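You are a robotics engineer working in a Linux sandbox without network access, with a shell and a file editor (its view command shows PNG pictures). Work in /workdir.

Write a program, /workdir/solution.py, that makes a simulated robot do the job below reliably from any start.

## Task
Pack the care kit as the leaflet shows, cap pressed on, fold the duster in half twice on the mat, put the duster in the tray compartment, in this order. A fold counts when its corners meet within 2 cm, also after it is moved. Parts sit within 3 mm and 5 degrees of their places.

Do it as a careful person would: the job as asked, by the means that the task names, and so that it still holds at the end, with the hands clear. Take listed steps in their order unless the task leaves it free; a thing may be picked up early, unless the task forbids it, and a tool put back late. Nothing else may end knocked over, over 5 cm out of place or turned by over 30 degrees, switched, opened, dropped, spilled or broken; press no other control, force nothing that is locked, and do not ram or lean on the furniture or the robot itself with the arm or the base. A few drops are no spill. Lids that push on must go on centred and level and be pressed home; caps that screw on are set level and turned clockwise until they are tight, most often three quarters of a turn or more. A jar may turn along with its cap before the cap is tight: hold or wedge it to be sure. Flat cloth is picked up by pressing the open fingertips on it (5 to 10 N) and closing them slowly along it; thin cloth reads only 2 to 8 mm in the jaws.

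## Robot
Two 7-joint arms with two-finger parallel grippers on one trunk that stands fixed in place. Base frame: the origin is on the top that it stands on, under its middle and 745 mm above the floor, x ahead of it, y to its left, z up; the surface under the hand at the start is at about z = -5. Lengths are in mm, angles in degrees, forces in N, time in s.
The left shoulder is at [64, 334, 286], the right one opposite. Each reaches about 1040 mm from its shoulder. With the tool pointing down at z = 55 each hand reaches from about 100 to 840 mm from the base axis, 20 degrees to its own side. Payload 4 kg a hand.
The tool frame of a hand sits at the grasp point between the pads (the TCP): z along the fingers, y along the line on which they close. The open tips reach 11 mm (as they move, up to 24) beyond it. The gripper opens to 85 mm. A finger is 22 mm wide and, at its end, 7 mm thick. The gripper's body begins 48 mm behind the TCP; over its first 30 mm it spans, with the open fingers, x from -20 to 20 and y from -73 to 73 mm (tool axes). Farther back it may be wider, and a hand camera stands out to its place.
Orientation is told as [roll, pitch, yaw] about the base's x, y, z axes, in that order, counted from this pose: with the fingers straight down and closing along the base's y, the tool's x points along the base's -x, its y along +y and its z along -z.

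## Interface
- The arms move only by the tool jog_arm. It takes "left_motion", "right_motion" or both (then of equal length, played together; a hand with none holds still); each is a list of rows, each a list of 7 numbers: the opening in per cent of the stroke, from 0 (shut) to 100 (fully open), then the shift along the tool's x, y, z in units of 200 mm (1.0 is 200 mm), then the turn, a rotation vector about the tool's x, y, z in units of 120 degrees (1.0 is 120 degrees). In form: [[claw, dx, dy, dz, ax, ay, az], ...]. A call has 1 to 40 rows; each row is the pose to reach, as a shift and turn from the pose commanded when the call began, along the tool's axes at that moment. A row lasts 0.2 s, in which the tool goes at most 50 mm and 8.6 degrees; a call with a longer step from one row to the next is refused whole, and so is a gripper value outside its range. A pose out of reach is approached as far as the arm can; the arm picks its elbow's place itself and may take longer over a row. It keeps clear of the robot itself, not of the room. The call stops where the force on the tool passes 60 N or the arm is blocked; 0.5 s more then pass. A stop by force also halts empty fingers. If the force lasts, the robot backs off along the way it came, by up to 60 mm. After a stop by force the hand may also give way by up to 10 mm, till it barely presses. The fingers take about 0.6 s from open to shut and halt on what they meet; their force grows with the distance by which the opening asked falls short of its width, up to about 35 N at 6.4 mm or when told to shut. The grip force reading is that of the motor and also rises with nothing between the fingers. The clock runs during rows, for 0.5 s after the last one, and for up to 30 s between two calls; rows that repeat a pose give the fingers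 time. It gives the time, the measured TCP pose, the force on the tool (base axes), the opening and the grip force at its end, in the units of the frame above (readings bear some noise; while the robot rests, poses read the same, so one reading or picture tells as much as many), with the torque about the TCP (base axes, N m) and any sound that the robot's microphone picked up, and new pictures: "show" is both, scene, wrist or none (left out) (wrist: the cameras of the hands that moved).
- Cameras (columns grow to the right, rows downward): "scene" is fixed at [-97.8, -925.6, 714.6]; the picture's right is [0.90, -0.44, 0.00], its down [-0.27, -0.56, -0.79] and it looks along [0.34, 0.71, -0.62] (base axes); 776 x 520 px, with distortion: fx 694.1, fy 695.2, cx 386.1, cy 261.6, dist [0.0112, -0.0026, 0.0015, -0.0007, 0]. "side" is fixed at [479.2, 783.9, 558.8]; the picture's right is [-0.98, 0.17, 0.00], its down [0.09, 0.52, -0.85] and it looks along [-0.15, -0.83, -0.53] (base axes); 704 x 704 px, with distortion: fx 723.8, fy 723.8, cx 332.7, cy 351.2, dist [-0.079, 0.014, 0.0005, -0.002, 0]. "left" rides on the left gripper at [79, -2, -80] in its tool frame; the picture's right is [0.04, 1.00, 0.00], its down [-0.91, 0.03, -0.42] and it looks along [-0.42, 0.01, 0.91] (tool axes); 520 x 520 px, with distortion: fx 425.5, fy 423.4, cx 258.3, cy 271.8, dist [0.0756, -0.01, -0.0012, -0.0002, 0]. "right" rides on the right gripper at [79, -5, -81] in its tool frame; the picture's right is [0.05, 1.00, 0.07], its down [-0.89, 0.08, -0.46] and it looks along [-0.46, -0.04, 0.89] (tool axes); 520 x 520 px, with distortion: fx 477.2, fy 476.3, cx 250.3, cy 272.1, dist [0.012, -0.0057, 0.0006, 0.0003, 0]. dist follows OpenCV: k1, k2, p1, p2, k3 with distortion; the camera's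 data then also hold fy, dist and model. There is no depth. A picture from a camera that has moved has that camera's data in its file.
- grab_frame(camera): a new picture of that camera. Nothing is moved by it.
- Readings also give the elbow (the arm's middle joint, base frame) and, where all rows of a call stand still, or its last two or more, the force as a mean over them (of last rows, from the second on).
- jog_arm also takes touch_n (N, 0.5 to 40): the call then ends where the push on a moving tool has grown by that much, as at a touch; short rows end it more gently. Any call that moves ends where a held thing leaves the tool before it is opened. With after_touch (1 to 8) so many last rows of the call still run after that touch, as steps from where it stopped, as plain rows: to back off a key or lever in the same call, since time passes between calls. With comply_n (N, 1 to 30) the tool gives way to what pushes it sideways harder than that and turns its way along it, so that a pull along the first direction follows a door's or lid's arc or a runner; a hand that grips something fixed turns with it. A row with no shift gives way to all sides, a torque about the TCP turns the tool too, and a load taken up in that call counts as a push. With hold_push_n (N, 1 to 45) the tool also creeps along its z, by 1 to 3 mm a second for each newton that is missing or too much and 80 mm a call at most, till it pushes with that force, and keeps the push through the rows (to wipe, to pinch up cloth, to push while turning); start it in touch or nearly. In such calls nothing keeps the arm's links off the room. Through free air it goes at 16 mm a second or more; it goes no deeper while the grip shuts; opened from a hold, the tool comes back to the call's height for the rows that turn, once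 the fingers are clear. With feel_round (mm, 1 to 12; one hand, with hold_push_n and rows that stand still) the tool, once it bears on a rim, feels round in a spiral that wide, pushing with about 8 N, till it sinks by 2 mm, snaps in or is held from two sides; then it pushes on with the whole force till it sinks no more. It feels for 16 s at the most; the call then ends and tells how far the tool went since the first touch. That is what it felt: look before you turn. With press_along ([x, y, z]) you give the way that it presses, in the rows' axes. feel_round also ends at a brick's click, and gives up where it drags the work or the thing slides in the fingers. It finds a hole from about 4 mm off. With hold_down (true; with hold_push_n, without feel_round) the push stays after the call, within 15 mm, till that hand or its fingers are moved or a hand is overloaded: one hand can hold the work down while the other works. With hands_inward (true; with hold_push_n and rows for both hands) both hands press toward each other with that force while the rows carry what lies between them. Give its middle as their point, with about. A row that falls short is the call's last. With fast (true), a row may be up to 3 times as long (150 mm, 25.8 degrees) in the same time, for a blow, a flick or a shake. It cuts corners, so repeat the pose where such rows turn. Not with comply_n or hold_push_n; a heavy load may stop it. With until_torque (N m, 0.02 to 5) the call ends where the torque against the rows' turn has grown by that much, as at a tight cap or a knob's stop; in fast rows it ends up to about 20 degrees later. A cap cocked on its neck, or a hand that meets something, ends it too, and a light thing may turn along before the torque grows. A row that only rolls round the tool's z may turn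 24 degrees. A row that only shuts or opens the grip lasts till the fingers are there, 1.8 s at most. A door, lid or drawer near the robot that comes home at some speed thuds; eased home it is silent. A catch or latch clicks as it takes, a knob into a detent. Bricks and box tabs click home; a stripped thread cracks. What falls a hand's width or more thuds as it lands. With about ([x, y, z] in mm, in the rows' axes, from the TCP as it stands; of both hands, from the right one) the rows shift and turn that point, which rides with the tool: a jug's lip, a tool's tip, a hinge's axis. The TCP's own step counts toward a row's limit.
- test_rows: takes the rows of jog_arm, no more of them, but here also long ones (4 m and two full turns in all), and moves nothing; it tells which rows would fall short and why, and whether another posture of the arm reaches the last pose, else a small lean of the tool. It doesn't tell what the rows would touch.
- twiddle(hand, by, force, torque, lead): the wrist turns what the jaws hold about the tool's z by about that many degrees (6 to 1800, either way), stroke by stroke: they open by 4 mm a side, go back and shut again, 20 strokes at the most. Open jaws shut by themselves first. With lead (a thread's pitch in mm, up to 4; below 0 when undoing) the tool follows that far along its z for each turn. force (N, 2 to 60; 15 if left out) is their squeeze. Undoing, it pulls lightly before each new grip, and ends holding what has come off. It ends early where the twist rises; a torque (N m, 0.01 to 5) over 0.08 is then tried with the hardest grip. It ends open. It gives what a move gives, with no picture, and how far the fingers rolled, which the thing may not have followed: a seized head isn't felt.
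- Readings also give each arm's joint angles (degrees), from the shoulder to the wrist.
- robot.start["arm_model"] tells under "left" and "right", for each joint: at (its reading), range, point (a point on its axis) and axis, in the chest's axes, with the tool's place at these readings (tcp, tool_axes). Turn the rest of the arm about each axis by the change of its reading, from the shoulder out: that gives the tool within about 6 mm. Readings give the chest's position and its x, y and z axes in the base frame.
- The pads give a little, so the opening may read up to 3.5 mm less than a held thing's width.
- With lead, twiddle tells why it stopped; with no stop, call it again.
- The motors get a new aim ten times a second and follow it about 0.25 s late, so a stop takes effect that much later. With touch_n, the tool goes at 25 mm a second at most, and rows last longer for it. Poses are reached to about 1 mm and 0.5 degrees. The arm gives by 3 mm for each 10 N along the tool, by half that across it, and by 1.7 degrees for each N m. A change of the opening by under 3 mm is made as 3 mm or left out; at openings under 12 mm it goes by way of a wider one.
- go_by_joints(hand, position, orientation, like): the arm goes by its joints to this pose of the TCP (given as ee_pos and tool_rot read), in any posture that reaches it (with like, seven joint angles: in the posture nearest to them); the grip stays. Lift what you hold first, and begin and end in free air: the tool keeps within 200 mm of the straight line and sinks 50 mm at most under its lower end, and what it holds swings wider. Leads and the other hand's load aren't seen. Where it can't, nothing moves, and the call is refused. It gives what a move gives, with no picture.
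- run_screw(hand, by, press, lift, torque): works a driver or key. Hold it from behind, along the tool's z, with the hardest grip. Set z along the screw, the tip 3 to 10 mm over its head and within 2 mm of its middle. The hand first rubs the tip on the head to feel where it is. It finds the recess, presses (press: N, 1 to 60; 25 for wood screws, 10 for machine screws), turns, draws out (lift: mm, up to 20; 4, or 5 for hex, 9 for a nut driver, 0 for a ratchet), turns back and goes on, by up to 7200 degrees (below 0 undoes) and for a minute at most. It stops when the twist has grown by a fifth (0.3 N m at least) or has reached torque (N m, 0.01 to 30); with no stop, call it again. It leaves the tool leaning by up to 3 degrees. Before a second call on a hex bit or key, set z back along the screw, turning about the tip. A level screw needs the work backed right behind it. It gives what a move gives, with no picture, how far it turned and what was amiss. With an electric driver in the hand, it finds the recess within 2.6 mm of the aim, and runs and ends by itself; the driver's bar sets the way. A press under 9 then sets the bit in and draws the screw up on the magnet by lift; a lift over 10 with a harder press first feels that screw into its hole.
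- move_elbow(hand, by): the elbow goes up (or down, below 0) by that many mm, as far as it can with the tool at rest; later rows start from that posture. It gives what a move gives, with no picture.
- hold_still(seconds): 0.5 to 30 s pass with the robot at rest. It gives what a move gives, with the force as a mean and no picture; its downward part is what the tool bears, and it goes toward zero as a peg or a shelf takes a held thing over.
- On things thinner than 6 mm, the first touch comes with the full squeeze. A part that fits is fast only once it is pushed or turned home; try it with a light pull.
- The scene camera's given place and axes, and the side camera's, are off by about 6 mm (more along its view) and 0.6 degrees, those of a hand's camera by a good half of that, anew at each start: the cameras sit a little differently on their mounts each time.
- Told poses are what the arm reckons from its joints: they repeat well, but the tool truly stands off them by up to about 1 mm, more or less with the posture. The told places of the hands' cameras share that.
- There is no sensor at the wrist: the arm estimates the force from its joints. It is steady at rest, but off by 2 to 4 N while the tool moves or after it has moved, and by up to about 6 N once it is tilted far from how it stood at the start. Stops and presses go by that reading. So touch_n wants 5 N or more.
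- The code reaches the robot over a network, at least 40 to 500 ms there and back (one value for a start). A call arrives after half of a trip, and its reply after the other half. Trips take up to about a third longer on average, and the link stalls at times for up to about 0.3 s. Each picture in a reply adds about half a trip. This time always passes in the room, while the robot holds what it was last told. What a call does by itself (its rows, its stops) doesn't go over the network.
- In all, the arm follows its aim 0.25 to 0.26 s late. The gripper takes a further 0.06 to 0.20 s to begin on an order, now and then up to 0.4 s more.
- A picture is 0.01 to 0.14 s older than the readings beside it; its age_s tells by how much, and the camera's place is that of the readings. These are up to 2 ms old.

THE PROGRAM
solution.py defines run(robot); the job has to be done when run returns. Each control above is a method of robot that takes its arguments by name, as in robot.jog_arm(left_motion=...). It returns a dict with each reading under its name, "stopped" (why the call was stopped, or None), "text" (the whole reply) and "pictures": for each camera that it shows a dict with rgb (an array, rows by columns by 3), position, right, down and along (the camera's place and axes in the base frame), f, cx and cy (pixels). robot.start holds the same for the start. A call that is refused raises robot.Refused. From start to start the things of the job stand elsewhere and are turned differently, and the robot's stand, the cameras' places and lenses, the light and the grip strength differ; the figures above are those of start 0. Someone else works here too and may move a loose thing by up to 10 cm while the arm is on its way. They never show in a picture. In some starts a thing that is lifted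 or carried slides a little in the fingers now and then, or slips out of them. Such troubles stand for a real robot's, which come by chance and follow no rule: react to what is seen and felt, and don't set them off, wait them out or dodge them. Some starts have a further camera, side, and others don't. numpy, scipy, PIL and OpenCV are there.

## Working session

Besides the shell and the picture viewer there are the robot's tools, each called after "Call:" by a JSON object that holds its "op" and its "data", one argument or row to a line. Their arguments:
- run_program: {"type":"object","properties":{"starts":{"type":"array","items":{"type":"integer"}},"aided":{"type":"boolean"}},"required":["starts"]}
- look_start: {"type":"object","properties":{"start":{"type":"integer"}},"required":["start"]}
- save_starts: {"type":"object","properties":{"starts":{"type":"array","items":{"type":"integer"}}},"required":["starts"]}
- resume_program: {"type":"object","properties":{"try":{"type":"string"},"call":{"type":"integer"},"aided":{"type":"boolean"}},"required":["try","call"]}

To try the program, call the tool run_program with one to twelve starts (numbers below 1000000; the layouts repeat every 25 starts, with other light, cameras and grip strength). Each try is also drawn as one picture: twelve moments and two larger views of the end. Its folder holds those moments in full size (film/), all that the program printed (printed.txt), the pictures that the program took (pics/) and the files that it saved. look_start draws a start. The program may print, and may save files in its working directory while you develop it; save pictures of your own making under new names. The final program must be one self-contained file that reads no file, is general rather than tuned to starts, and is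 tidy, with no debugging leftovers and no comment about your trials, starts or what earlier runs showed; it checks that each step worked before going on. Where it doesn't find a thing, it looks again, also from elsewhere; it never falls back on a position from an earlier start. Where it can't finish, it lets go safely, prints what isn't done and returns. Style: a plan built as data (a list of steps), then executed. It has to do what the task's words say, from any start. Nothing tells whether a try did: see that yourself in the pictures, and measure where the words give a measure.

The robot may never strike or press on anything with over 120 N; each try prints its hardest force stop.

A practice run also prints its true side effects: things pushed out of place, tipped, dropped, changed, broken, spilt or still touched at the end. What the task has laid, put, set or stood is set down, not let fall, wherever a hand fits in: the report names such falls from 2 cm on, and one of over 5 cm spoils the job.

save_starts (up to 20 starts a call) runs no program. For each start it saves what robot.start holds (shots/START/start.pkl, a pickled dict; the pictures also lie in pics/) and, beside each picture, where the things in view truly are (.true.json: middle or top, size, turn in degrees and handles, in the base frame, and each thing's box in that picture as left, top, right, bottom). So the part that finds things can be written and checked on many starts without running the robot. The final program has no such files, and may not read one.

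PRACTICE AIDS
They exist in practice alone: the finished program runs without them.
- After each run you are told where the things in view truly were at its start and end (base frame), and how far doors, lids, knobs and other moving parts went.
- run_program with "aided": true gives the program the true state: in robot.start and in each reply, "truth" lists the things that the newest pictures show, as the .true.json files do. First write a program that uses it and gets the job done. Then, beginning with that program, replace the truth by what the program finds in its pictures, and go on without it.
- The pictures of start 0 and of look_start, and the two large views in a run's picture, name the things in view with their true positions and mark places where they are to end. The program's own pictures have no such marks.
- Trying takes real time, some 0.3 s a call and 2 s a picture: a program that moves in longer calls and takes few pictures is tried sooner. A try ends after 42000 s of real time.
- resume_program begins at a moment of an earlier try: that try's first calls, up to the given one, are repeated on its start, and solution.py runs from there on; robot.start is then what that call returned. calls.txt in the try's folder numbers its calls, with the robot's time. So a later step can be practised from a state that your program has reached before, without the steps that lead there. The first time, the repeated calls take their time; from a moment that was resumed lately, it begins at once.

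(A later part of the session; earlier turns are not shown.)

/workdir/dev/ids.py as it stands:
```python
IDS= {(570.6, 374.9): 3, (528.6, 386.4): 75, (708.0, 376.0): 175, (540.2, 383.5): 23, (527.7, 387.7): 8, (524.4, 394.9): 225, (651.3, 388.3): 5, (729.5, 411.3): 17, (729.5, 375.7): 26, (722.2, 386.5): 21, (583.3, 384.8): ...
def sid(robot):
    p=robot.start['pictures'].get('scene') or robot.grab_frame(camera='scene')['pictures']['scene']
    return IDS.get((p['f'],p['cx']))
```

```bash
cd /workdir && wc -l src/*.py dev/*.py && cat src/g_cloth.py src/h_fold.py
```

```text
   143 src/a_base.py
   248 src/b_arm.py
   292 src/c_see.py
   122 src/d_things.py
   263 src/e_bench.py
   340 src/f_pack.py
   148 src/g_cloth.py
   162 src/h_fold.py
    36 src/z_plan.py
    36 dev/base0.py
   156 dev/base1.py
    10 dev/cx.py
    30 dev/hooks.py
    42 dev/hooks2.py
     4 dev/ids.py
    58 dev/pack1.py
    74 dev/run1.py
    91 dev/run2.py
    10 dev/tb.py
    29 dev/x.py
  2294 total
# ---------------------------------------------------------------------------------------------
# The duster: planning for two hands
# ---------------------------------------------------------------------------------------------
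# Both hands pinch the cloth along the line of the fold and lift it, so that its halves hang down
# together, and then lay it out with the hems trailing. The frame of such a crease has its origin
# between the two hands' fingertips, y along the crease and x the way in which it is laid.

PINCH_GAP, SCOOP_GAP, SCOOP_LEAN = 55, 70, 30
STRIP_PLACES = {(35, 223, 0): 0, (15, 223, 0): 1, (55, 223, 0): 8, (80, 223, 0): 16, (208, 92, -98): 17, (208, 106, -98): 18}
SQUARE_PLACES = ((0, 20, -30), (0, 20, 0), (0, -60, 0), (0, -60, -45))
FIRST_LAY = ((-40, 138), (-32, 124), (10, 103), (57, 75), (88, 44), (106, 22), (117, 12))
SECOND_LAY = ((-168, 140), (-160, 125), (-125, 102), (-80, 72), (-45, 39), (-15, 16), (0, 6))
LAST_LAY = ((-138, 168), (-140, 130), (-134, 122), (-100, 102), (-58, 72), (-28, 42), (-10, 20), (0, 10))


@dataclass(frozen=True)
class Hold:
    """How a hand holds a crease: where along it, leaning how far outward, and its camera outward (1) or not (-1)."""
    arm: Arm
    place: float
    lean: float
    camera: int

    def tool(self, crease, gap=0.0, spread=0.0, back=0.0):
        side = np.sign(self.place)
        axes = spin(-side * self.lean * X) @ hand_axes(-90 * side * self.camera)
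        tip = (self.place + side * spread) * Y + PAD_HALF_WIDTH * abs(sin(self.lean)) * Z
        return crease @ Pose(tip - (tip_reach(gap) + back) * axes[:, 2], axes)


@dataclass(frozen=True)
class Carry:
    """A way to take up the cloth by a crease and to lay it down along a path."""
    cost: float
    holds: tuple = ()
    source: Pose = None
    path: tuple = ()

    @property
    def arms(self):
        return [hold.arm for hold in self.holds]

    def move(self, waypoints, **options):
        return self.arms[0].body.move({hold.arm: waypoints(hold) for hold in self.holds}, **options)

    def lead(self, creases, gap=0.0, spread=0.0, back=0.0, **options):
        """Move both hands with the crease through these poses."""
        return self.move(lambda hold: [(hold.tool(crease, gap, spread, back), gap) for crease in creases], **options)


def leaning(frame, x, z, lean):
    """A crease at this place in a frame, with the hands leaning forward."""
    return frame @ Pose(x * X + z * Z, spin(lean * Y))


def hold_cost(hold, stops, blocks):
    """How awkward it is for one hand to follow a crease through its stops; infinite if it can't."""
    arm, tools = hold.arm, [hold.tool(*stop) for stop in stops]
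    if min(arm.slack(tools[0]), arm.slack(tools[-1])) < 1:
        return np.inf
    joints, slack = np.array([arm.joints_for(tool) for tool in tools]), min(map(arm.slack, tools))
    if slack < 1 or abs(np.diff(joints, axis=0)).max() > 70:
        return np.inf
    forearm = np.vstack([arm.links(each)[8:] for each in joints])
    room = min(arm.clearance(tools, blocks, 20), arm.clearance(tools[:1], blocks, stops[0][1]),
               *(block.distance(forearm).min() - LINK_RADIUS for block in blocks))
    return np.inf if room < 4 else 2 * max(0, 6 - slack) + 0.5 * max(0, 20 - room) + max(0, 12 - abs(joints[:, 5]).min())


def room_between(holds, stops):
    """How near the two arms come to each other."""
    least = np.inf
    for crease, gap in stops:
        skin, tools = hand_skin(gap)[::4], [hold.tool(crease, gap) for hold in holds]
        hulls = [np.vstack([tool.out(skin), hold.arm.links(hold.arm.joints_for(tool))]) for hold, tool in zip(holds, tools)]
        radii = LINK_RADIUS * (np.arange(len(hulls[0])) >= len(skin))
        least = min(least, (cdist(*hulls) - radii - radii[:, None]).min())
    return least


def plan_carry(bench, source, first_stop, path, ends, cost):
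    """The handiest holds for a crease. Each end of it has a place, and the leans that may be used with their costs.

    A hand that leans inward presses with its fingers' inner corners, so it stands farther out.
    """
    corners = [first_stop[0], source + 150 * Z, path[0]]
    stops = [first_stop, *((a.toward(b, share), 0) for a, b in zip(corners, corners[1:]) for share in (0.3, 0.6, 0.85)),
             *((crease, 0) for crease in path)]
    blocks, choices = bench.parts() + bench.room(), []
    for place, leans in ends:
        holds = [Hold(arm, place + np.sign(place) * (lean < 0) * 2 * PAD_HALF_WIDTH, lean, camera)
                 for arm, lean, camera in product((bench.left, bench.right), leans, (1, -1))]
        choices.append([(hold_cost(hold, stops, blocks) + leans[hold.lean] + (hold.camera < 0), hold) for hold in holds])
    pairs = [Carry(cost + cost_a + cost_b, (a, b), source, path)
             for (cost_a, a), (cost_b, b) in product(*choices) if a.arm is not b.arm and cost_a + cost_b < np.inf]
    return next((carry for carry in sorted(pairs, key=lambda carry: carry.cost) if room_between(carry.holds, stops) > 18),
                Carry(np.inf))


def cheapest(plans):
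    """The best carry of those planned. Each plan is a cost that it has at least and a function that makes it."""
    best = Carry(np.inf)
    for least, plan in sorted(plans, key=lambda each: each[0]):
        if least < best.cost - 4:
            best = min(best, plan(least), key=lambda carry: carry.cost)
    return best


def plan_last(bench, crease):
    """From the mat, by the second crease, into the compartment."""
    floor = bench.tray @ upright([COMPARTMENT_MIDDLE[0] + 58, 0, -COMPARTMENT_DEPTH])
    leans = {12: 0, 20: 3, 4: 3, 28: 8, 0: 8}
    return cheapest((abs(lean - 5), partial(
        plan_carry, bench, crease, (leaning(crease, 8, 21, SCOOP_LEAN), SCOOP_GAP),
        [leaning(floor, x, z, lean * (1 + x / 140)) for x, z in LAST_LAY], [(56, leans), (-56, leans)]))
        for lean in (5, -3, 11))


def square_places(bench):
    """Where on the mat the second crease may be laid, with what it costs to go on from there."""
    creases = (bench.mat @ upright([u, v, 0], yaw) @ upright(FOLDED / 2 * X) for u, v, yaw in SQUARE_PLACES)
    return [(plan_last(bench, crease).cost, crease) for crease in creases]


def plan_second(bench, strip, width, squares, cost=0):
    """The second fold: from the strip to one of the places for the square."""
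    source = strip @ upright(-(width / 2 + 1) * Y)
    ends = [(width / 2 - 15, {20: 0, 12: 15, 28: 15, 0: 50}), (15 - width / 2, {20: 0, 12: 8, 28: 8, 38: 30})]
    return cheapest((cost + onward, partial(plan_carry, bench, source, (source, PINCH_GAP),
                                            [leaning(crease, x, z, 0) for x, z in SECOND_LAY], ends))
                    for onward, crease in squares)


def plan_first(bench, duster):
    """The first fold: from the flat duster to a strip that can be folded again."""
    squares, leans = square_places(bench), {0: 0, 10: 6, -10: 6, 20: 12, -20: 12, -30: 25}

    def by_way_of(strip, cost):
        cost = plan_second(bench, strip, FOLDED, squares, cost).cost
        return cheapest((cost + 0.6 * abs(lean - 20), partial(
            plan_carry, bench, source, (source, PINCH_GAP),
            [leaning(strip.turned(-90 * Z), x, z, lean) for x, z in FIRST_LAY], [(113, leans), (-113, leans)]))
            for lean in (20, 10, 30, 0, 38) for source in (duster, duster.turned(180 * Z)))

    return cheapest((cost, partial(by_way_of, bench.mat @ upright([u, v, 0], yaw)))
                    for (u, v, yaw), cost in STRIP_PLACES.items())


# ---------------------------------------------------------------------------------------------
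# The duster: folding and stowing
# ---------------------------------------------------------------------------------------------

def find_cloth(bench, face, distance):
    """Look from two sides for the cloth's upper face, round where it should be. Gives the views."""
    park(bench, bench.left)
    bench.right.set_gap(STROKE)
    for farther in (0, 170):
        middle = bench.cloth.out(face.spots.mean(0))
        views = [view for turn in (-35, 35) for view in bench.look_at(bench.right, middle, distance + farther, turn, 10)]
        rests = [upright(bench.cloth.at[2] * Z, bench.cloth.yaw + turn) for turn in range(-40, 41, 2)]
        guesses = [bench.cloth] + seek(face, rests, views, middle, 350, 2)[:12] if views else []
        guesses = [guess for guess in guesses
                   if norm(guess.at - bench.cloth.at) < 160 and face.cover(guess, views, bench.cloth_tone) > 0.65]
        scored = best_fit(face, guesses[:6], views, (8, 8, 0, 0, 0, 4), reaches=(4, 3, 3))
        if scored and scored[0][1] > 0.3:
            bench.cloth = max(scored, key=lambda each: each[1] + face.cover(each[0], views))[0]
            return views
    raise Trouble(f"the {face.name} was not found")


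def crease_of(hem, views, half):
    """The crease opposite a hem, where the blue mat shows beside it. Both have x along them and y toward the hem."""
    grid = np.stack(np.meshgrid(np.arange(-half, half + 1, 5), np.arange(-90, -190, -0.5), [0]), -1)[:, :, 0]
    points = hem.out(grid)
    blue = np.any([view.sees(points) & (sample(view.soft, view.project(points)) @ (Z - X) > 0) for view in views], 0)
    edge = grid[blue.argmax(0), np.arange(grid.shape[1])][blue.any(0)]
    if len(edge) < 10:
        raise Trouble("the crease of the duster does not show")
    slope, height = siegelslopes(edge[:, 1], edge[:, 0])
    return hem @ upright(height * Y, bearing([1, slope]))


def corners_apart(hem, crease, half):
    """How far the corners of a hem are from those that the crease brings under them."""
    corners = np.outer([-half, half], X)
    under = crease.into(hem.out(corners - 2 * DUSTER_HALF * Y)) * [1, -1, 1]
    return norm(crease.out(under) - hem.out(corners)).max()


def reach(bench, carry, crease, gap):
    """Bring both open hands above a crease, the right one first."""
    if not carry.holds:
        raise Trouble("the duster is out of the hands' reach")
    for hold in sorted(carry.holds, key=lambda hold: hold.arm is bench.left):
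        hold.arm.set_gap(gap)
        hold.arm.travel(hold.tool(crease, gap, back=90), bench.blocks(hold.arm))
    carry.lead([crease], gap, back=60, step=30, dwell=1)


def check_unmoved(bench, face):
    """See from near by that the cloth still lies where it was found."""
    views = [bench.right.look()]
    pose = fit(face, bench.cloth, views, (3, 3, 2, 0, 0, 1), reaches=(8, 5, 3), pivot=bench.cloth.into(bench.right.pose.at))
    if support(face, pose, views) < (0.05 if face is SQUARE else 0.2):
        raise Trouble("the duster has been moved")


def ease(carry, rise):
    """Take the pressing hands up until they are free."""
    carry.move(lambda hold: [hold.arm.aim + rise * Z], rows=3, dwell=1)
    for arm in carry.arms:
        arm.aim = arm.pose


def pinch(carry):
    """Press the open fingertips on the cloth and close them slowly along it, which draws up a pleat."""
    carry.lead([carry.source], PINCH_GAP, back=20, step=30)
    carry.lead([carry.source], PINCH_GAP, back=4, step=8, dwell=1)
    carry.move(lambda hold: [hold.arm.aim], dwell=7, hold_push_n=8)
    for rows in (10, 2, 2):
        if carry.move(lambda hold: [(hold.arm.aim, 14)], rows=rows, dwell=1, hold_push_n=8):
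            break
    pressed = {arm: arm.pose @ upright((tip_reach(arm.gap) - tip_reach(0)) * Z) for arm in carry.arms}
    ease(carry, 7)
    carry.move(lambda hold: [(pressed[hold.arm] + 2 * Z, 0)], rows=5, dwell=2)


def scoop_stop(crease, ahead, rise, gap):
    """Where the leaning hands are when their forward fingers skim the mat so far ahead of a crease."""
    return leaning(crease, ahead, 3.8 + rise, SCOOP_LEAN) @ upright(-gap / 2 * X), gap


def scoop(carry):
    """Slide the forward fingers under the crease and close the others down on it."""
    def go(stops, **options):
        carry.move(lambda hold: [(hold.tool(*scoop_stop(carry.source, *stop)), stop[-1]) for stop in stops], **options)

    go([(38, 40, SCOOP_GAP), (38, 6, SCOOP_GAP)], step=20)
    go([(36, 0, SCOOP_GAP), (6, 0, SCOOP_GAP)], step=6)
    go([(6, 4 * share, SCOOP_GAP * (1 - share)) for share in np.linspace(0.1, 1, 10)], dwell=3)


def lay(carry, spread):
    above = carry.source + 150 * Z
    carry.lead([above], 0, spread, step=12)
    carry.lead([above.toward(carry.path[0], share) for share in np.linspace(0, 1, 19)[1:]], 0, spread, step=25, dwell=3)
    carry.lead(carry.path[1:], 0, spread, step=12)


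def release(carry, spread):
    """Open by the forward fingers alone, since the others bear on the cloth, and rise."""
    end = carry.path[-1]
    carry.move(lambda hold: [(hold.tool(end + gap / 2 * unit(level(end.axes[:, 0])) + rise * Z, gap, spread, back), gap)
                             for gap, rise, back in ((13, 3, 0), (13, 50, 0))], rows=4)


def on_mat(bench, pose):
    return upright(level(pose.at) + bench.mat.at[2] * Z, bearing(pose.axes[:, 1]) - 90)


def fold_first(bench, attempt):
    bench.cloth = bench.mat + Z
    views = find_cloth(bench, DUSTER, 470)
    bench.cloth_tone = np.median(DUSTER.yellowness(bench.cloth, views))
    carry = plan_first(bench, on_mat(bench, bench.cloth))
    reach(bench, carry, carry.source, PINCH_GAP)
    check_unmoved(bench, DUSTER)
    pinch(carry)
    lay(carry, 3)
    end = on_mat(bench, carry.path[-1])
    carry.lead([carry.path[-1] + end.axes @ [3, 0, 10]], 45, 3, rows=4)
    carry.lead([carry.path[-1] + 10 * Z], 45, 3, back=100, step=25)
    bench.cloth = end @ upright([-FIRST_LAY[-1][0], 0, 1], 90)


def fold_second(bench, attempt):
    views = find_cloth(bench, STRIP, 400)
    crease = crease_of(bench.cloth, views, 125)
    width = norm(crease_of(bench.cloth, views, 45).at - bench.cloth.at)
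    carry = plan_second(bench, on_mat(bench, bench.cloth), width, square_places(bench))
    reach(bench, carry, carry.source, PINCH_GAP)
    check_unmoved(bench, STRIP)
    pinch(carry)
    lay(carry, 2)
    release(carry, 2)
    carry.lead([carry.path[-1] + 60 * Z], 20, 2, back=60)
    bench.cloth = on_mat(bench, carry.path[-1]) @ upright([-119, FOLDED / 2, 4])


def stow(bench, attempt):
    laid = bench.cloth
    find_cloth(bench, SQUARE, 300)
    if norm(bench.cloth.out(SQUARE.spots) - laid.out(SQUARE.spots)).max() > 22:
        laid = bench.cloth
    crease = on_mat(bench, laid @ upright([119, -FOLDED / 2, 0]))
    carry = plan_last(bench, crease)
    reach(bench, carry, *scoop_stop(crease, 38, 0, SCOOP_GAP))
    check_unmoved(bench, SQUARE)
    scoop(carry)
    carry.lead([leaning(crease, -20, 70, 0)], step=12)
    lay(carry, 0)
    end = on_mat(bench, carry.path[-1])
    release(carry, 0)
    bench.cloth = end @ upright([-119, FOLDED / 2, 8])


def check_stowed(bench, attempt):
    find_cloth(bench, SQUARE, 300)
```

```bash
cd /workdir && cat dev/x.py mx.sh rep.sh src/z_plan.py pv.py
```

```text
I_=lambda a:str(np.round(a).astype(int).tolist()).replace(' ','')
TC=lambda:np.array(TRUTH['duster']['own_corners'])
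def cloth_bench(b,attempt=0):
    G_['B_']=b; keep=b.tray,b.mat,b.leaflet; truth_bench(b); b.packed=list(TN)
    if keep[0] is not None: b.tray,b.mat,b.leaflet=keep
def wrapf(name,post=None,pre=None):
    g=G_[name]
    def w(*a,**k):
        x=pre(*a) if pre else None; r=g(*a,**k)
        if post: post(x,r,*a)
        return r
    G_[name]=w
def _fc(guess,V,b,face,d):
    C=TC(); p=b.cloth; D=p.into(C)[:,:2]; s='%.2f'%support(face,p,V); top=round(TRUTH['duster']['top_z']-b.mat.at[2]); off=I_([*guess.into(p.at)[:2],wrap(p.yaw-guess.yaw)])
    if face is DUSTER: log('TR flat',s,D.mean(0))
    elif face is STRIP: c=crease_of(p,V,125); log('REP > strip',s,off,I_(D),'top',top,'w%.0f dx%.0f'%(norm(c.at-p.at),-278*sin(c.yaw-p.yaw)))
    else: log('REP > square',spread(C),s,off,I_(guess.into(C)[:,:2]),'top',top)
def _gp(x,r,c):
    log('REP > grip',dsc(c),*[h.arm.gap for h in c.holds])
    for h in c.holds: h.arm.look()
if 'DRY' in G_:
    def find_cloth(b,f,d): park(b,b.left); return b.look_at(b.right,b.cloth.at,d)
    crease_of=lambda h,v,n:h@upright(-137*Y); check_unmoved=lambda *a:0; find_furniture=lambda *a:0
else: wrapf('find_cloth',_fc,lambda b,*a:b.cloth)
def _rl(c,sp):
    for h in c.holds: h.arm.look()
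    e=on_mat(B_,c.path[-1])@upright([-119,68.5,0]); log('REP > held',spread(TC()),I_(e.into(TC())[:,:2]))
wrapf('ease',None,lambda c,r:[h.arm.look() for h in c.holds]); wrapf('release',None,_rl); wrapf('pinch',_gp); wrapf('scoop',_gp)
PLAN=[Step('f',find_furniture),Step('t',cloth_bench),*(Step(f.__name__,f,(),2) for f in(fold_first,fold_second,stow,check_stowed))]
#!/bin/bash
cd /workdir; ./mk.sh src/[a-z]_*.py dev/hooks.py dev/hooks2.py dev/tb.py dev/ids.py dev/cx.py dev/x.py
#!/bin/bash
cd /workdir; n=${1:-$(ls runs | tail -1 | cut -d_ -f1)}; for d in $(ls -dv runs/${n}_*); do echo $d $(grep -E '^#[0-9]+ t' $d/log.txt | tail -1 | cut -d' ' -f1,2) $(grep 'TR proud' $d/log.txt | awk '{printf "%s/%s ",$(NF-2),$(NF-1)}'); grep -E 'REP (!!|CRASH|>)|Error' $d/log.txt | cut -c5-${2:-170}; grep -E '^  File' $d/log.txt | tail -2; done; date
# ---------------------------------------------------------------------------------------------
# The plan
# ---------------------------------------------------------------------------------------------

@dataclass(frozen=True)
class Step:
    """A step of the job. Its action checks its own outcome and raises Trouble if that is not right."""
    name: str
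    action: object
    arguments: tuple = ()
    attempts: int = 3


PLAN = [
    Step("find the tray, the mat and the leaflet", find_furniture),
    Step("find the parts of the kit", find_parts),
    *(Step(f"pack the {part.name}", pack, (part,), 6) for part in LOOSE + RACKED),
]


def carry_out(bench, step):
    for attempt in range(step.attempts):
        try:
            step.action(bench, attempt, *step.arguments)
            return True
        except Trouble as trouble:
            print(f"{step.name}: {trouble}")
    return False


def run(robot):
    bench = Bench(robot)
    for index, step in enumerate(PLAN):
        if not carry_out(bench, step):
            print("Not done:", "; ".join(step.name for step in PLAN[index:]))
            return
# pv.py run starts idx(from the first picture whose tag starts with key) size cols [crop]
import sys,pickle,cv2,numpy as np
run,starts,idx,size,cols=sys.argv[1],eval(sys.argv[2]),eval(sys.argv[3]),int(sys.argv[4]),int(sys.argv[5]); crop=eval(sys.argv[6]) if len(sys.argv)>6 else None; key=sys.argv[7] if len(sys.argv)>7 else 'exp'
ims=[]
for s in starts:
    D=[d for d in pickle.load(open(f'runs/{run}_start{s}/data.pkl','rb')) if key in d['tag']]
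    for i in idx:
        im=cv2.imdecode(D[i]['pic']['rgb'],1)[...,::-1] if i<len(D) else np.zeros((520,520,3),np.uint8)
        if crop: im=im[crop[1]:crop[3],crop[0]:crop[2]]
        im=cv2.resize(np.ascontiguousarray(im),(size,size*im.shape[0]//im.shape[1]),interpolation=cv2.INTER_AREA); cv2.putText(im,f'{s}:{i}',(3,14),0,.5,(255,255,255),1); ims.append(im)
ims+=[0*ims[0]]*(-len(ims)%cols)
cv2.imwrite('v/m.png',np.vstack([np.hstack(ims[i:i+cols]) for i in range(0,len(ims),cols)]))
```

```bash
cd /workdir && cat src/b_arm.py dev/cx.py dev/tb.py dev/hooks.py; ./rep.sh 043
```

```text
# ---------------------------------------------------------------------------------------------
# The arms
# ---------------------------------------------------------------------------------------------

STROKE = 85.0
PAD_HALF_WIDTH = 11.0
LINK_RADIUS = 46.0


def tip_reach(gap):
    """How far the fingertips stand beyond the TCP; they swing on a linkage."""
    return np.sqrt(57.1 ** 2 - (gap / 2 - 5) ** 2) - 32.6


def finger_boxes(gap):
    """Pad, back and knuckle of both fingers, each as its low and high corner in the tool frame."""
    inner, tip = gap / 2, tip_reach(gap)
    boxes = [((-11, inner, tip - 40), (11, inner + 7.5, tip)),
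             ((-11, inner + 7, tip - 40), (11, inner + 14, tip - 6)),
             ((-16, inner, tip - 70), (16, inner + 31, tip - 39))]
    return boxes + [((a[0], -b[1], a[2]), (b[0], -a[1], b[2])) for a, b in boxes]


@lru_cache(None)
def hand_skin(gap):
    """Points on the fingers, linkage, palm, counterweight, cameras and wrist, in the tool frame."""
    linkage = 64 + gap / 8
    boxes = [((-10, -linkage, -90), (10, linkage, -50)), ((-20, -42, -100), (20, 42, -48)),
             ((-55, -16, -119), (-30, 16, -82)), ((63, -13, -115), (97, 13, -83)),
             ((35, -46, -165), (80, 46, -142))]
    return np.vstack([box_skin(*box, 8) for box in finger_boxes(gap)]
                     + [box_skin(*box, 16) for box in boxes]
                     + [ring(39 if z > -260 else 55, z, 14) for z in range(-100, -350, -20)])


class Arm:
    """One arm: its readings, and its kinematics with the elbow straight above the reach."""

    def __init__(self, body, name):
        self.body, self.name = body, name
        model = body.reply["arm_model"][name]
        points = np.array(model["point"]) + body.reply["chest position"]
        self.shoulder = level(points[0]) + points[1, 2] * Z
        self.upper, self.fore = norm(points[3] - points[1]), norm(points[5] - points[3])
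        self.hand = norm(np.subtract(model["tcp"], model["point"][5]))
        self.sense = np.sign(model["axis"][0][2])
        self.limits = np.array(model["range"])
        self.aim = self.pose
        self.aim_gap = min(self.gap, STROKE)
        self.load = np.empty((0, 3))
        self.camera_error = upright(np.zeros(3))
        self.mount = self.pose.inverse() @ self.look().camera

    def reading(self, key):
        return np.array(self.body.reply[f"{self.name}_{key}"], float)

    @property
    def pose(self):
        turn = Rotation.from_euler("xyz", self.reading("tool_rot"), degrees=True)
        return Pose(self.reading("ee_pos"), turn.as_matrix() @ FINGERS_DOWN)

    @property
    def gap(self):
        return float(self.reading("finger_gap"))

    def joints_for(self, pose):
        wrist = pose.at - self.hand * pose.axes[:, 2] - self.shoulder
        stretch = (wrist @ wrist - self.upper ** 2 - self.fore ** 2) / (2 * self.upper * self.fore)
        elbow = np.degrees(np.arccos(np.clip(stretch, -1, 1)))
        lift = bearing([wrist[2], norm(wrist[:2])]) - bearing(
            [self.upper + self.fore * cos(elbow), self.fore * sin(elbow)])
        rest = (spin(bearing(wrist) * Z) @ spin((lift + elbow) * Y)).T @ pose.axes * [-1, -1, 1]
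        twist = wrap(bearing(rest[:, 2]), 180)
        rest = spin(-twist * Z) @ rest
        bend, roll = bearing([rest[2, 2], rest[0, 2]]), bearing([rest[1, 1], rest[1, 0]])
        return np.array([self.sense * bearing(wrist), lift, 0, elbow,
                         -self.sense * twist, bend, -self.sense * roll])

    def pose_for(self, joints):
        twists = joints[::2] * self.sense * [1, -1, -1, -1]
        at, axes = self.shoulder, np.eye(3)
        for twist, bend, length in zip(twists, joints[1::2], (self.upper, self.fore, self.hand)):
            axes = axes @ spin(twist * Z) @ spin(bend * Y)
            at = at + length * axes[:, 2]
        return Pose(at, axes @ spin(twists[3] * Z) * [-1, -1, 1])

    def links(self, joints):
        """Points along the middle of the upper arm and the forearm."""
        upper, fore = (spin(self.sense * joints[0] * Z) @ spin(bend * Y) @ Z for bend in np.cumsum(joints[[1, 3]]))
        shares = np.linspace(0, 1, 10)[1:, None]
        return self.shoulder + np.vstack([shares * self.upper * upper, self.upper * upper + shares * self.fore * fore])

    def slack(self, pose):
        """Degrees left to the nearest joint limit; a nearly straight elbow counts as one."""
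        joints = self.joints_for(pose)
        return min((joints - self.limits[:, 0]).min(), (self.limits[:, 1] - joints).min(),
                   (joints[3] - 14) / 2)

    def move(self, *waypoints, **options):
        return self.body.move({self: waypoints}, **options)

    def set_gap(self, gap, rows=2):
        self.move((self.aim, gap), rows=rows, dwell=1)

    def settle(self, pose):
        """Go to a pose nearby and take out what the joints' friction leaves over."""
        for _ in range(4):
            self.aim = self.pose
            self.move(pose, step=20, dwell=1)
            self.check()
            if norm(self.pose.at - pose.at) < 0.3:
                break

    def swing(self, pose):
        """Go to a pose by the joints, in the planned posture."""
        angles = Rotation.from_matrix(pose.axes @ FINGERS_DOWN).as_euler("xyz", degrees=True)
        reply = self.body.call("go_by_joints", hand=self.name, position=pose.at.tolist(),
                               orientation=angles.tolist(), like=self.joints_for(pose).tolist())
        self.aim = self.pose if reply["stopped"] else pose
        self.check()

    def check(self):
        if self.body.reply["stopped"]:
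            raise Trouble(f"the {self.name} arm was stopped: {self.body.reply['stopped']}")

    def clearance(self, poses, blocks, gap=None, load=None):
        """The least distance from the hand and its load, at these poses, to the blocks."""
        skin = np.vstack([hand_skin(round(self.aim_gap if gap is None else gap)),
                          self.load if load is None else load])
        points = np.vstack([pose.out(skin) for pose in poses])
        coarse = points[::12]
        near = [block for block in blocks if block.distance(coarse).min() < 90]
        return min([block.distance(points).min() for block in near], default=50.0)

    def raised(self, pose, height, radius, straight):
        """The pose moved up to a height and out from the arm's column, where it is short of them."""
        outward = level(pose.at - self.shoulder)
        return Pose(pose.at + max(0, height - pose.at[2]) * Z + max(0, radius - norm(outward)) * unit(outward),
                    hand_axes(bearing(pose.axes[:, 1]) - 90) if straight else pose.axes)

    def sweep(self, start, end):
        """The tool's poses while the joints go evenly from one set of angles to another."""
        count = int(np.abs((end - start) * [3, 3, 2, 3, 1, 2, 0.8]).max() / 6) + 3
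        return [self.pose_for(joints) for joints in np.linspace(start, end, count)]

    def route(self, goal, blocks):
        """The lowest chain of joint moves to the goal that stays clear of the blocks."""
        start, here = self.pose, self.reading("joint angles")
        wanted = min(20, self.clearance([start, goal], blocks) - 2)
        floor = min(start.at[2], goal.at[2])
        routes = []
        for straight, rise, radius in product((False, True), (0, 40, 80, 130, 200, 280), (0, 180, 320)):
            first, last = (self.raised(pose, floor + rise, radius, straight) for pose in (start, goal))
            routes.append([first, last])
        for rise in (0, 80, 160):
            first, last = (self.raised(pose, floor + rise, 0, False) for pose in (start, goal))
            for a, b in permutations(map(self.joints_for, (first, last))):
                routes.append([first, self.pose_for(np.r_[a[0], b[1:]]), last])
        best, widest = None, min(3, wanted)
        for vias in routes:
            route = [via for via in vias if min(norm(via.at - start.at), norm(via.at - goal.at)) > 5] + [goal]
            if any(self.slack(via) < 0 for via in route[:-1]):
                continue
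            stops = [here] + [self.joints_for(pose) for pose in route]
            room = self.clearance([pose for a, b in zip(stops, stops[1:]) for pose in self.sweep(a, b)], blocks)
            if room >= wanted:
                return route
            if room > widest:
                best, widest = route, room
        if best is None:
            raise Trouble(f"the {self.name} arm has no clear way")
        return best

    def travel(self, goal, blocks):
        """Go to a pose by a clear way; a load is carried slowly."""
        for pose in self.route(goal, blocks):
            if len(self.load):
                if self.move(*self.sweep(self.joints_for(self.aim), self.joints_for(pose))[1:], step=22):
                    continue
                self.check()
            self.swing(pose)

    def look(self):
        return View(self, self.body.robot.grab_frame(camera=self.name)["pictures"][self.name])

    def blocks(self):
        """Its hand, cameras and links, for the other arm to keep clear of."""
        return [Block(self.pose, (-45, -75, -330), (45, 75, -45), 30), Block(self.pose, (-16, -60, -45), (16, 60, 25)),
                Block(self.pose, (-55, -46, -165), (97, 46, -83)),
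                *(pillar(point, LINK_RADIUS, point[2] - LINK_RADIUS, point[2] + LINK_RADIUS)
                  for point in self.links(self.joints_for(self.pose))[1::2])]


class Body:
    """The robot: both arms, their cameras and the latest readings."""

    def __init__(self, robot):
        self.robot, self.reply = robot, robot.start
        self.left, self.right = Arm(self, "left"), Arm(self, "right")

    def call(self, control, **arguments):
        try:
            self.reply = getattr(self.robot, control)(**arguments)
        except self.robot.Refused as refusal:
            raise Trouble(f"{control} was refused: {refusal}") from None
        return self.reply

    def move(self, paths, step=40.0, rows=1, dwell=0, **options):
        """Lead hands together along straight lines through waypoints: poses or (pose, gap) pairs.

        Each leg takes at least so many rows, of at most one step each. Tells whether all were run.
        """
        tracks = {arm: [(arm.aim, arm.aim_gap)] for arm in paths}
        for ends in zip(*paths.values()):
            legs = [(track, *track[-1], *(end if isinstance(end, tuple) else (end, track[-1][1])))
                    for track, end in zip(tracks.values(), ends)]
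            count = int(np.ceil(max(max(rows, norm(b.at - a.at) / step, norm(spin_of(a.axes.T @ b.axes)) / 8)
                                    for _, a, _, b, _ in legs)))
            for track, a, gap_a, b, gap_b in legs:
                track += [(a.toward(b, share), gap_a + share * (gap_b - gap_a))
                          for share in np.arange(1, count + 1) / count]
        tracks = {arm: track[1:] + track[-1:] * dwell for arm, track in tracks.items()}
        for first in range(0, max(map(len, tracks.values())), 40):
            motions = {}
            for arm, track in tracks.items():
                batch, back = track[first:first + 40], arm.aim.inverse()
                motions[f"{arm.name}_motion"] = [
                    np.r_[np.clip(100 * gap / STROKE, 0, 100), (back @ pose).at / 200,
                          spin_of((back @ pose).axes) / 120].tolist() for pose, gap in batch]
                arm.aim, arm.aim_gap = batch[-1]
            reply = self.call("jog_arm", **motions, **options)
            cut_short = bool(reply["stopped"]) or "out of reach" in reply["text"]
            if cut_short or "hold_push_n" in options:
                for arm in paths:
                    arm.aim = arm.pose
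            if cut_short:
                return False
        return True

    def blocks(self, table):
        """The robot's own columns, foot plates, shoulders and middle post."""
        blocks = [pillar(np.zeros(3), 47, table, 400), Block(upright(np.zeros(3)), (-80, -25, 60), (80, 25, 135))]
        for arm in (self.left, self.right):
            blocks += [pillar(arm.shoulder, 48, table, 330), pillar(arm.shoulder, 75, 190, 335),
                       Block(upright(level(arm.shoulder)), (-56, -56, table), (56, 56, 1))]
        return blocks



def corners(b,arm=None):
    (arm or b.right).look(); return np.array(TRUTH['duster']['own_corners'])
def spread(C): return round(max(norm(p-q) for p in C for q in C))
def rep(b,name,frame,arm=None):
    C=corners(b,arm); D=frame.into(C)
    log('REP >',name,spread(C) if spread(C)<200 else '',str(np.round(D-(D.mean(0) if spread(C)<200 else 0)).astype(int).tolist()).replace(' ',''),'top',round(TRUTH['duster']['top_z']-b.mat.at[2])); return C
def cloth_bench(b,attempt=0):
    truth_bench(b); b.packed=list(TN); park(b,b.left)
def dsc(c): return '-' if not c.holds else '%d:%s'%(c.cost,''.join('%s%d%s'%(h.arm.name[0].upper(),h.lean,'o' if h.camera>0 else 'i') for h in c.holds))

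def tpose(n): t=TRUTH[n]; return upright([*t['centre'][:2],t['foot_top_z'][0]],t['yaw'])
def truth_bench(b,attempt=0):
    T=TRUTH; park(b,b.left)
    if not all(k in T for k in list(TN.values())+['mat','tray compartment','duster']): b.look_around(OVERVIEW,600,0)
    z=T['mat']['top'][2]-3; c=T['tray compartment']
    b.tray=upright([*c['top'][:2],z+30],c['yaw']+90)@upright(-70*X); b.mat=upright(T['mat']['top'],T['mat']['yaw']+90)
    b.leaflet=tpose('leaflet').turned(90*Z)@upright(-95*X) if 'leaflet' in T else b.mat@upright([197,-200,-3])
    S=[tpose(TN[p]) for p in RACKED]; b.rack=upright(level(np.mean([s.at for s in S],0))+(z+18)*Z,S[0].yaw+90)
    b.places={p:tpose(TN[p]) for p in TN if TN[p] in T}; b.searching=False

# ---- dev hooks
import pickle, time
_LOG=open('log.txt','w')
def log(*a): _LOG.write(' '.join(str(np.round(x,1).tolist()) if isinstance(x,(np.ndarray,float)) else str(x) for x in a)+'\n'); _LOG.flush()
TRUTH={}
_call=Body.call
def _logged(self,control,**k):
    try: r=_call(self,control,**k)
    except Trouble as e: log('REFUSED',e); raise
    Body.n=getattr(Body,'n',0)+1
    extra=[l[:200] for l in r['text'].split('\n') if not l.startswith(('left_','right_','chest','t:','picture')) and 'joints allow' not in l]
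    for h in ('left','right'):
        if h+'_motion' in k or k.get('hand')==h:
            log('#%d t%.1f'%(Body.n,r['t']),control[:3],h[0],{a:b for a,b in k.items() if a in('touch_n','hold_push_n','feel_round','comply_n')} or '',r[h+'_ee_pos'],r[h+'_tool_rot'],'F',r[h+'_force'],'gap',r[h+'_finger_gap'],r[h+'_finger_force'],'q',[round(x) for x in r[h+'_joint angles']],extra or '')
    return r
Body.call=_logged
class Spy:
    def __init__(s,r):
        s._r=r
        if 'arm_model' not in r.start: r.start['arm_model']=pickle.loads(bytes.fromhex(AM))
        for t in r.start.get('truth',[]): TRUTH[t['name']]=t
    def __getattr__(s,k): return getattr(s._r,k)
    def grab_frame(s,camera):
        r=s._r.grab_frame(camera=camera); Body.n=getattr(Body,'n',0)+1
        for t in r.get('truth',[]):
            o=TRUTH.get(t['name']); TRUTH[t['name']]=t
        Spy.last=r
        log('#%d PIC'%Body.n,camera,getattr(Spy,'tag',''))
        return r
runs/043_start1 #118 t311.0
> grip 8:L0iR0i 2.4 1.9
> strip 0.56 [-3,5,0] [[144,-1],[-135,-1],[-140,-2],[139,-1]] top 9 w136 dx1
> grip 0:L20oR20o 3.6 2.9
> held 44 [[8,-18],[16,26],[-1,15],[-1,-14]]
> square 44 0.38 [0,24,-7] [[9,-17],[15,27],[1,16],[1,-13]] top 22
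> grip 0:L12oR12o 3.1 4.3
> held 15 [[11,-24],[-2,-21],[-3,-20],[1,-28]]
> square 14 0.59 [-2,-21,6] [[12,-26],[0,-21],[-2,-22],[1,-29]] top 20
runs/043_start2 #118 t262.0
> grip 9:L0iR0i 2.0 2.0
> strip 0.64 [-1,6,0] [[141,-3],[-137,0],[-140,-1],[137,-3]] top 8 w138 dx5
> grip 1:L20oR20o 3.5 2.9
> held 64 [[16,-2],[42,25],[-18,2],[15,-3]]
> square 52 0.44 [28,27,-19] [[19,-2],[33,26],[-13,1],[20,-3]] top 28
> grip 2:L12oR12o 2.4 2.4
> held 63 [[13,-32],[-2,-18],[-29,-74],[-3,-52]]
> square 65 0.61 [1,-18,11] [[13,-33],[0,-18],[-29,-75],[-3,-53]] top 41
runs/043_start6 #119 t279.2
> grip 6:L0oR0i 2.0 2.0
> strip 0.68 [0,7,0] [[140,-3],[-139,-1],[-142,-2],[136,-3]] top 4 w138 dx4
> grip 5:L20oR20o 3.1 2.0
> held 19 [[8,-13],[-4,-1],[-5,1],[1,-8]]
> square 19 0.63 [-3,2,0] [[8,-12],[-4,1],[-4,2],[1,-7]] top 25
> grip 5:L20oR12o 3.7 2.0
> held 20 [[14,-12],[-3,-3],[-3,-2],[0,-14]]
> square 20 0.65 [-3,-4,2] [[12,-13],[-5,-4],[-5,-3],[-2,-15]] top 32
runs/043_start10 #118 t280.6
> grip 9:L0iR0i 2.0 2.0
> strip 0.66 [2,3,0] [[140,-1],[-138,1],[-141,0],[137,-1]] top 7 w139 dx3
> grip 0:L20oR20o 1.6 2.4
> held 85 [[16,16],[-10,-5],[-33,-51],[-15,-55]]
> square 87 0.43 [-10,-14,3] [[15,17],[-10,-14],[-32,-55],[-19,-58]] top 20
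> grip 0:L12oR12o 1.6 2.4
> held 120 [[82,9],[-7,-16],[-13,-65],[-5,-68]]
> square 117 0.43 [-16,-17,6] [[80,8],[-10,-18],[-13,-64],[-5,-68]] top 36
runs/043_start11 #119 t257.4
> grip 1:L0oR0i 2.0 2.0
> strip 0.55 [-2,3,1] [[141,-2],[-137,2],[-142,0],[137,-1]] top 11 w135 dx2
> grip 0:L20oR20o 3.2 2.0
> held 49 [[5,-21],[19,26],[1,16],[1,-18]]
> square 48 0.52 [6,27,-9] [[7,-19],[15,28],[3,19],[5,-15]] top 21
> grip 0:L12oR12o 3.2 2.4
> held 25 [[22,-18],[11,-6],[7,-8],[8,-30]]
> square 18 0.67 [23,-19,4] [[34,-25],[26,-18],[21,-19],[22,-35]] top 39
runs/043_start16 #119 t272.8
> grip 2:L0iR0i 2.0 2.0
> strip 0.58 [0,5,0] [[141,-2],[-138,0],[-140,0],[139,-6]] top 12 w137 dx7
> grip 0:L20oR20o 3.6 2.0
> held 11 [[5,-9],[-4,-4],[-4,-3],[-1,-12]]
> square 11 0.61 [-4,-4,1] [[6,-9],[-3,-4],[-3,-3],[0,-12]] top 23
> grip 0:L12oR12o 4.0 2.4
> held 13 [[7,-13],[-4,-20],[-3,-19],[1,-23]]
> square 11 0.60 [-3,-18,8] [[6,-13],[-2,-18],[-3,-18],[0,-22]] top 28
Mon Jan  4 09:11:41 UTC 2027
```

```bash
cd /workdir && python3 pv.py 043 '(1,2,10,16)' '(3,4,5,6,7,8)' 300 6 None fold_second
```

```text
(no output)
```

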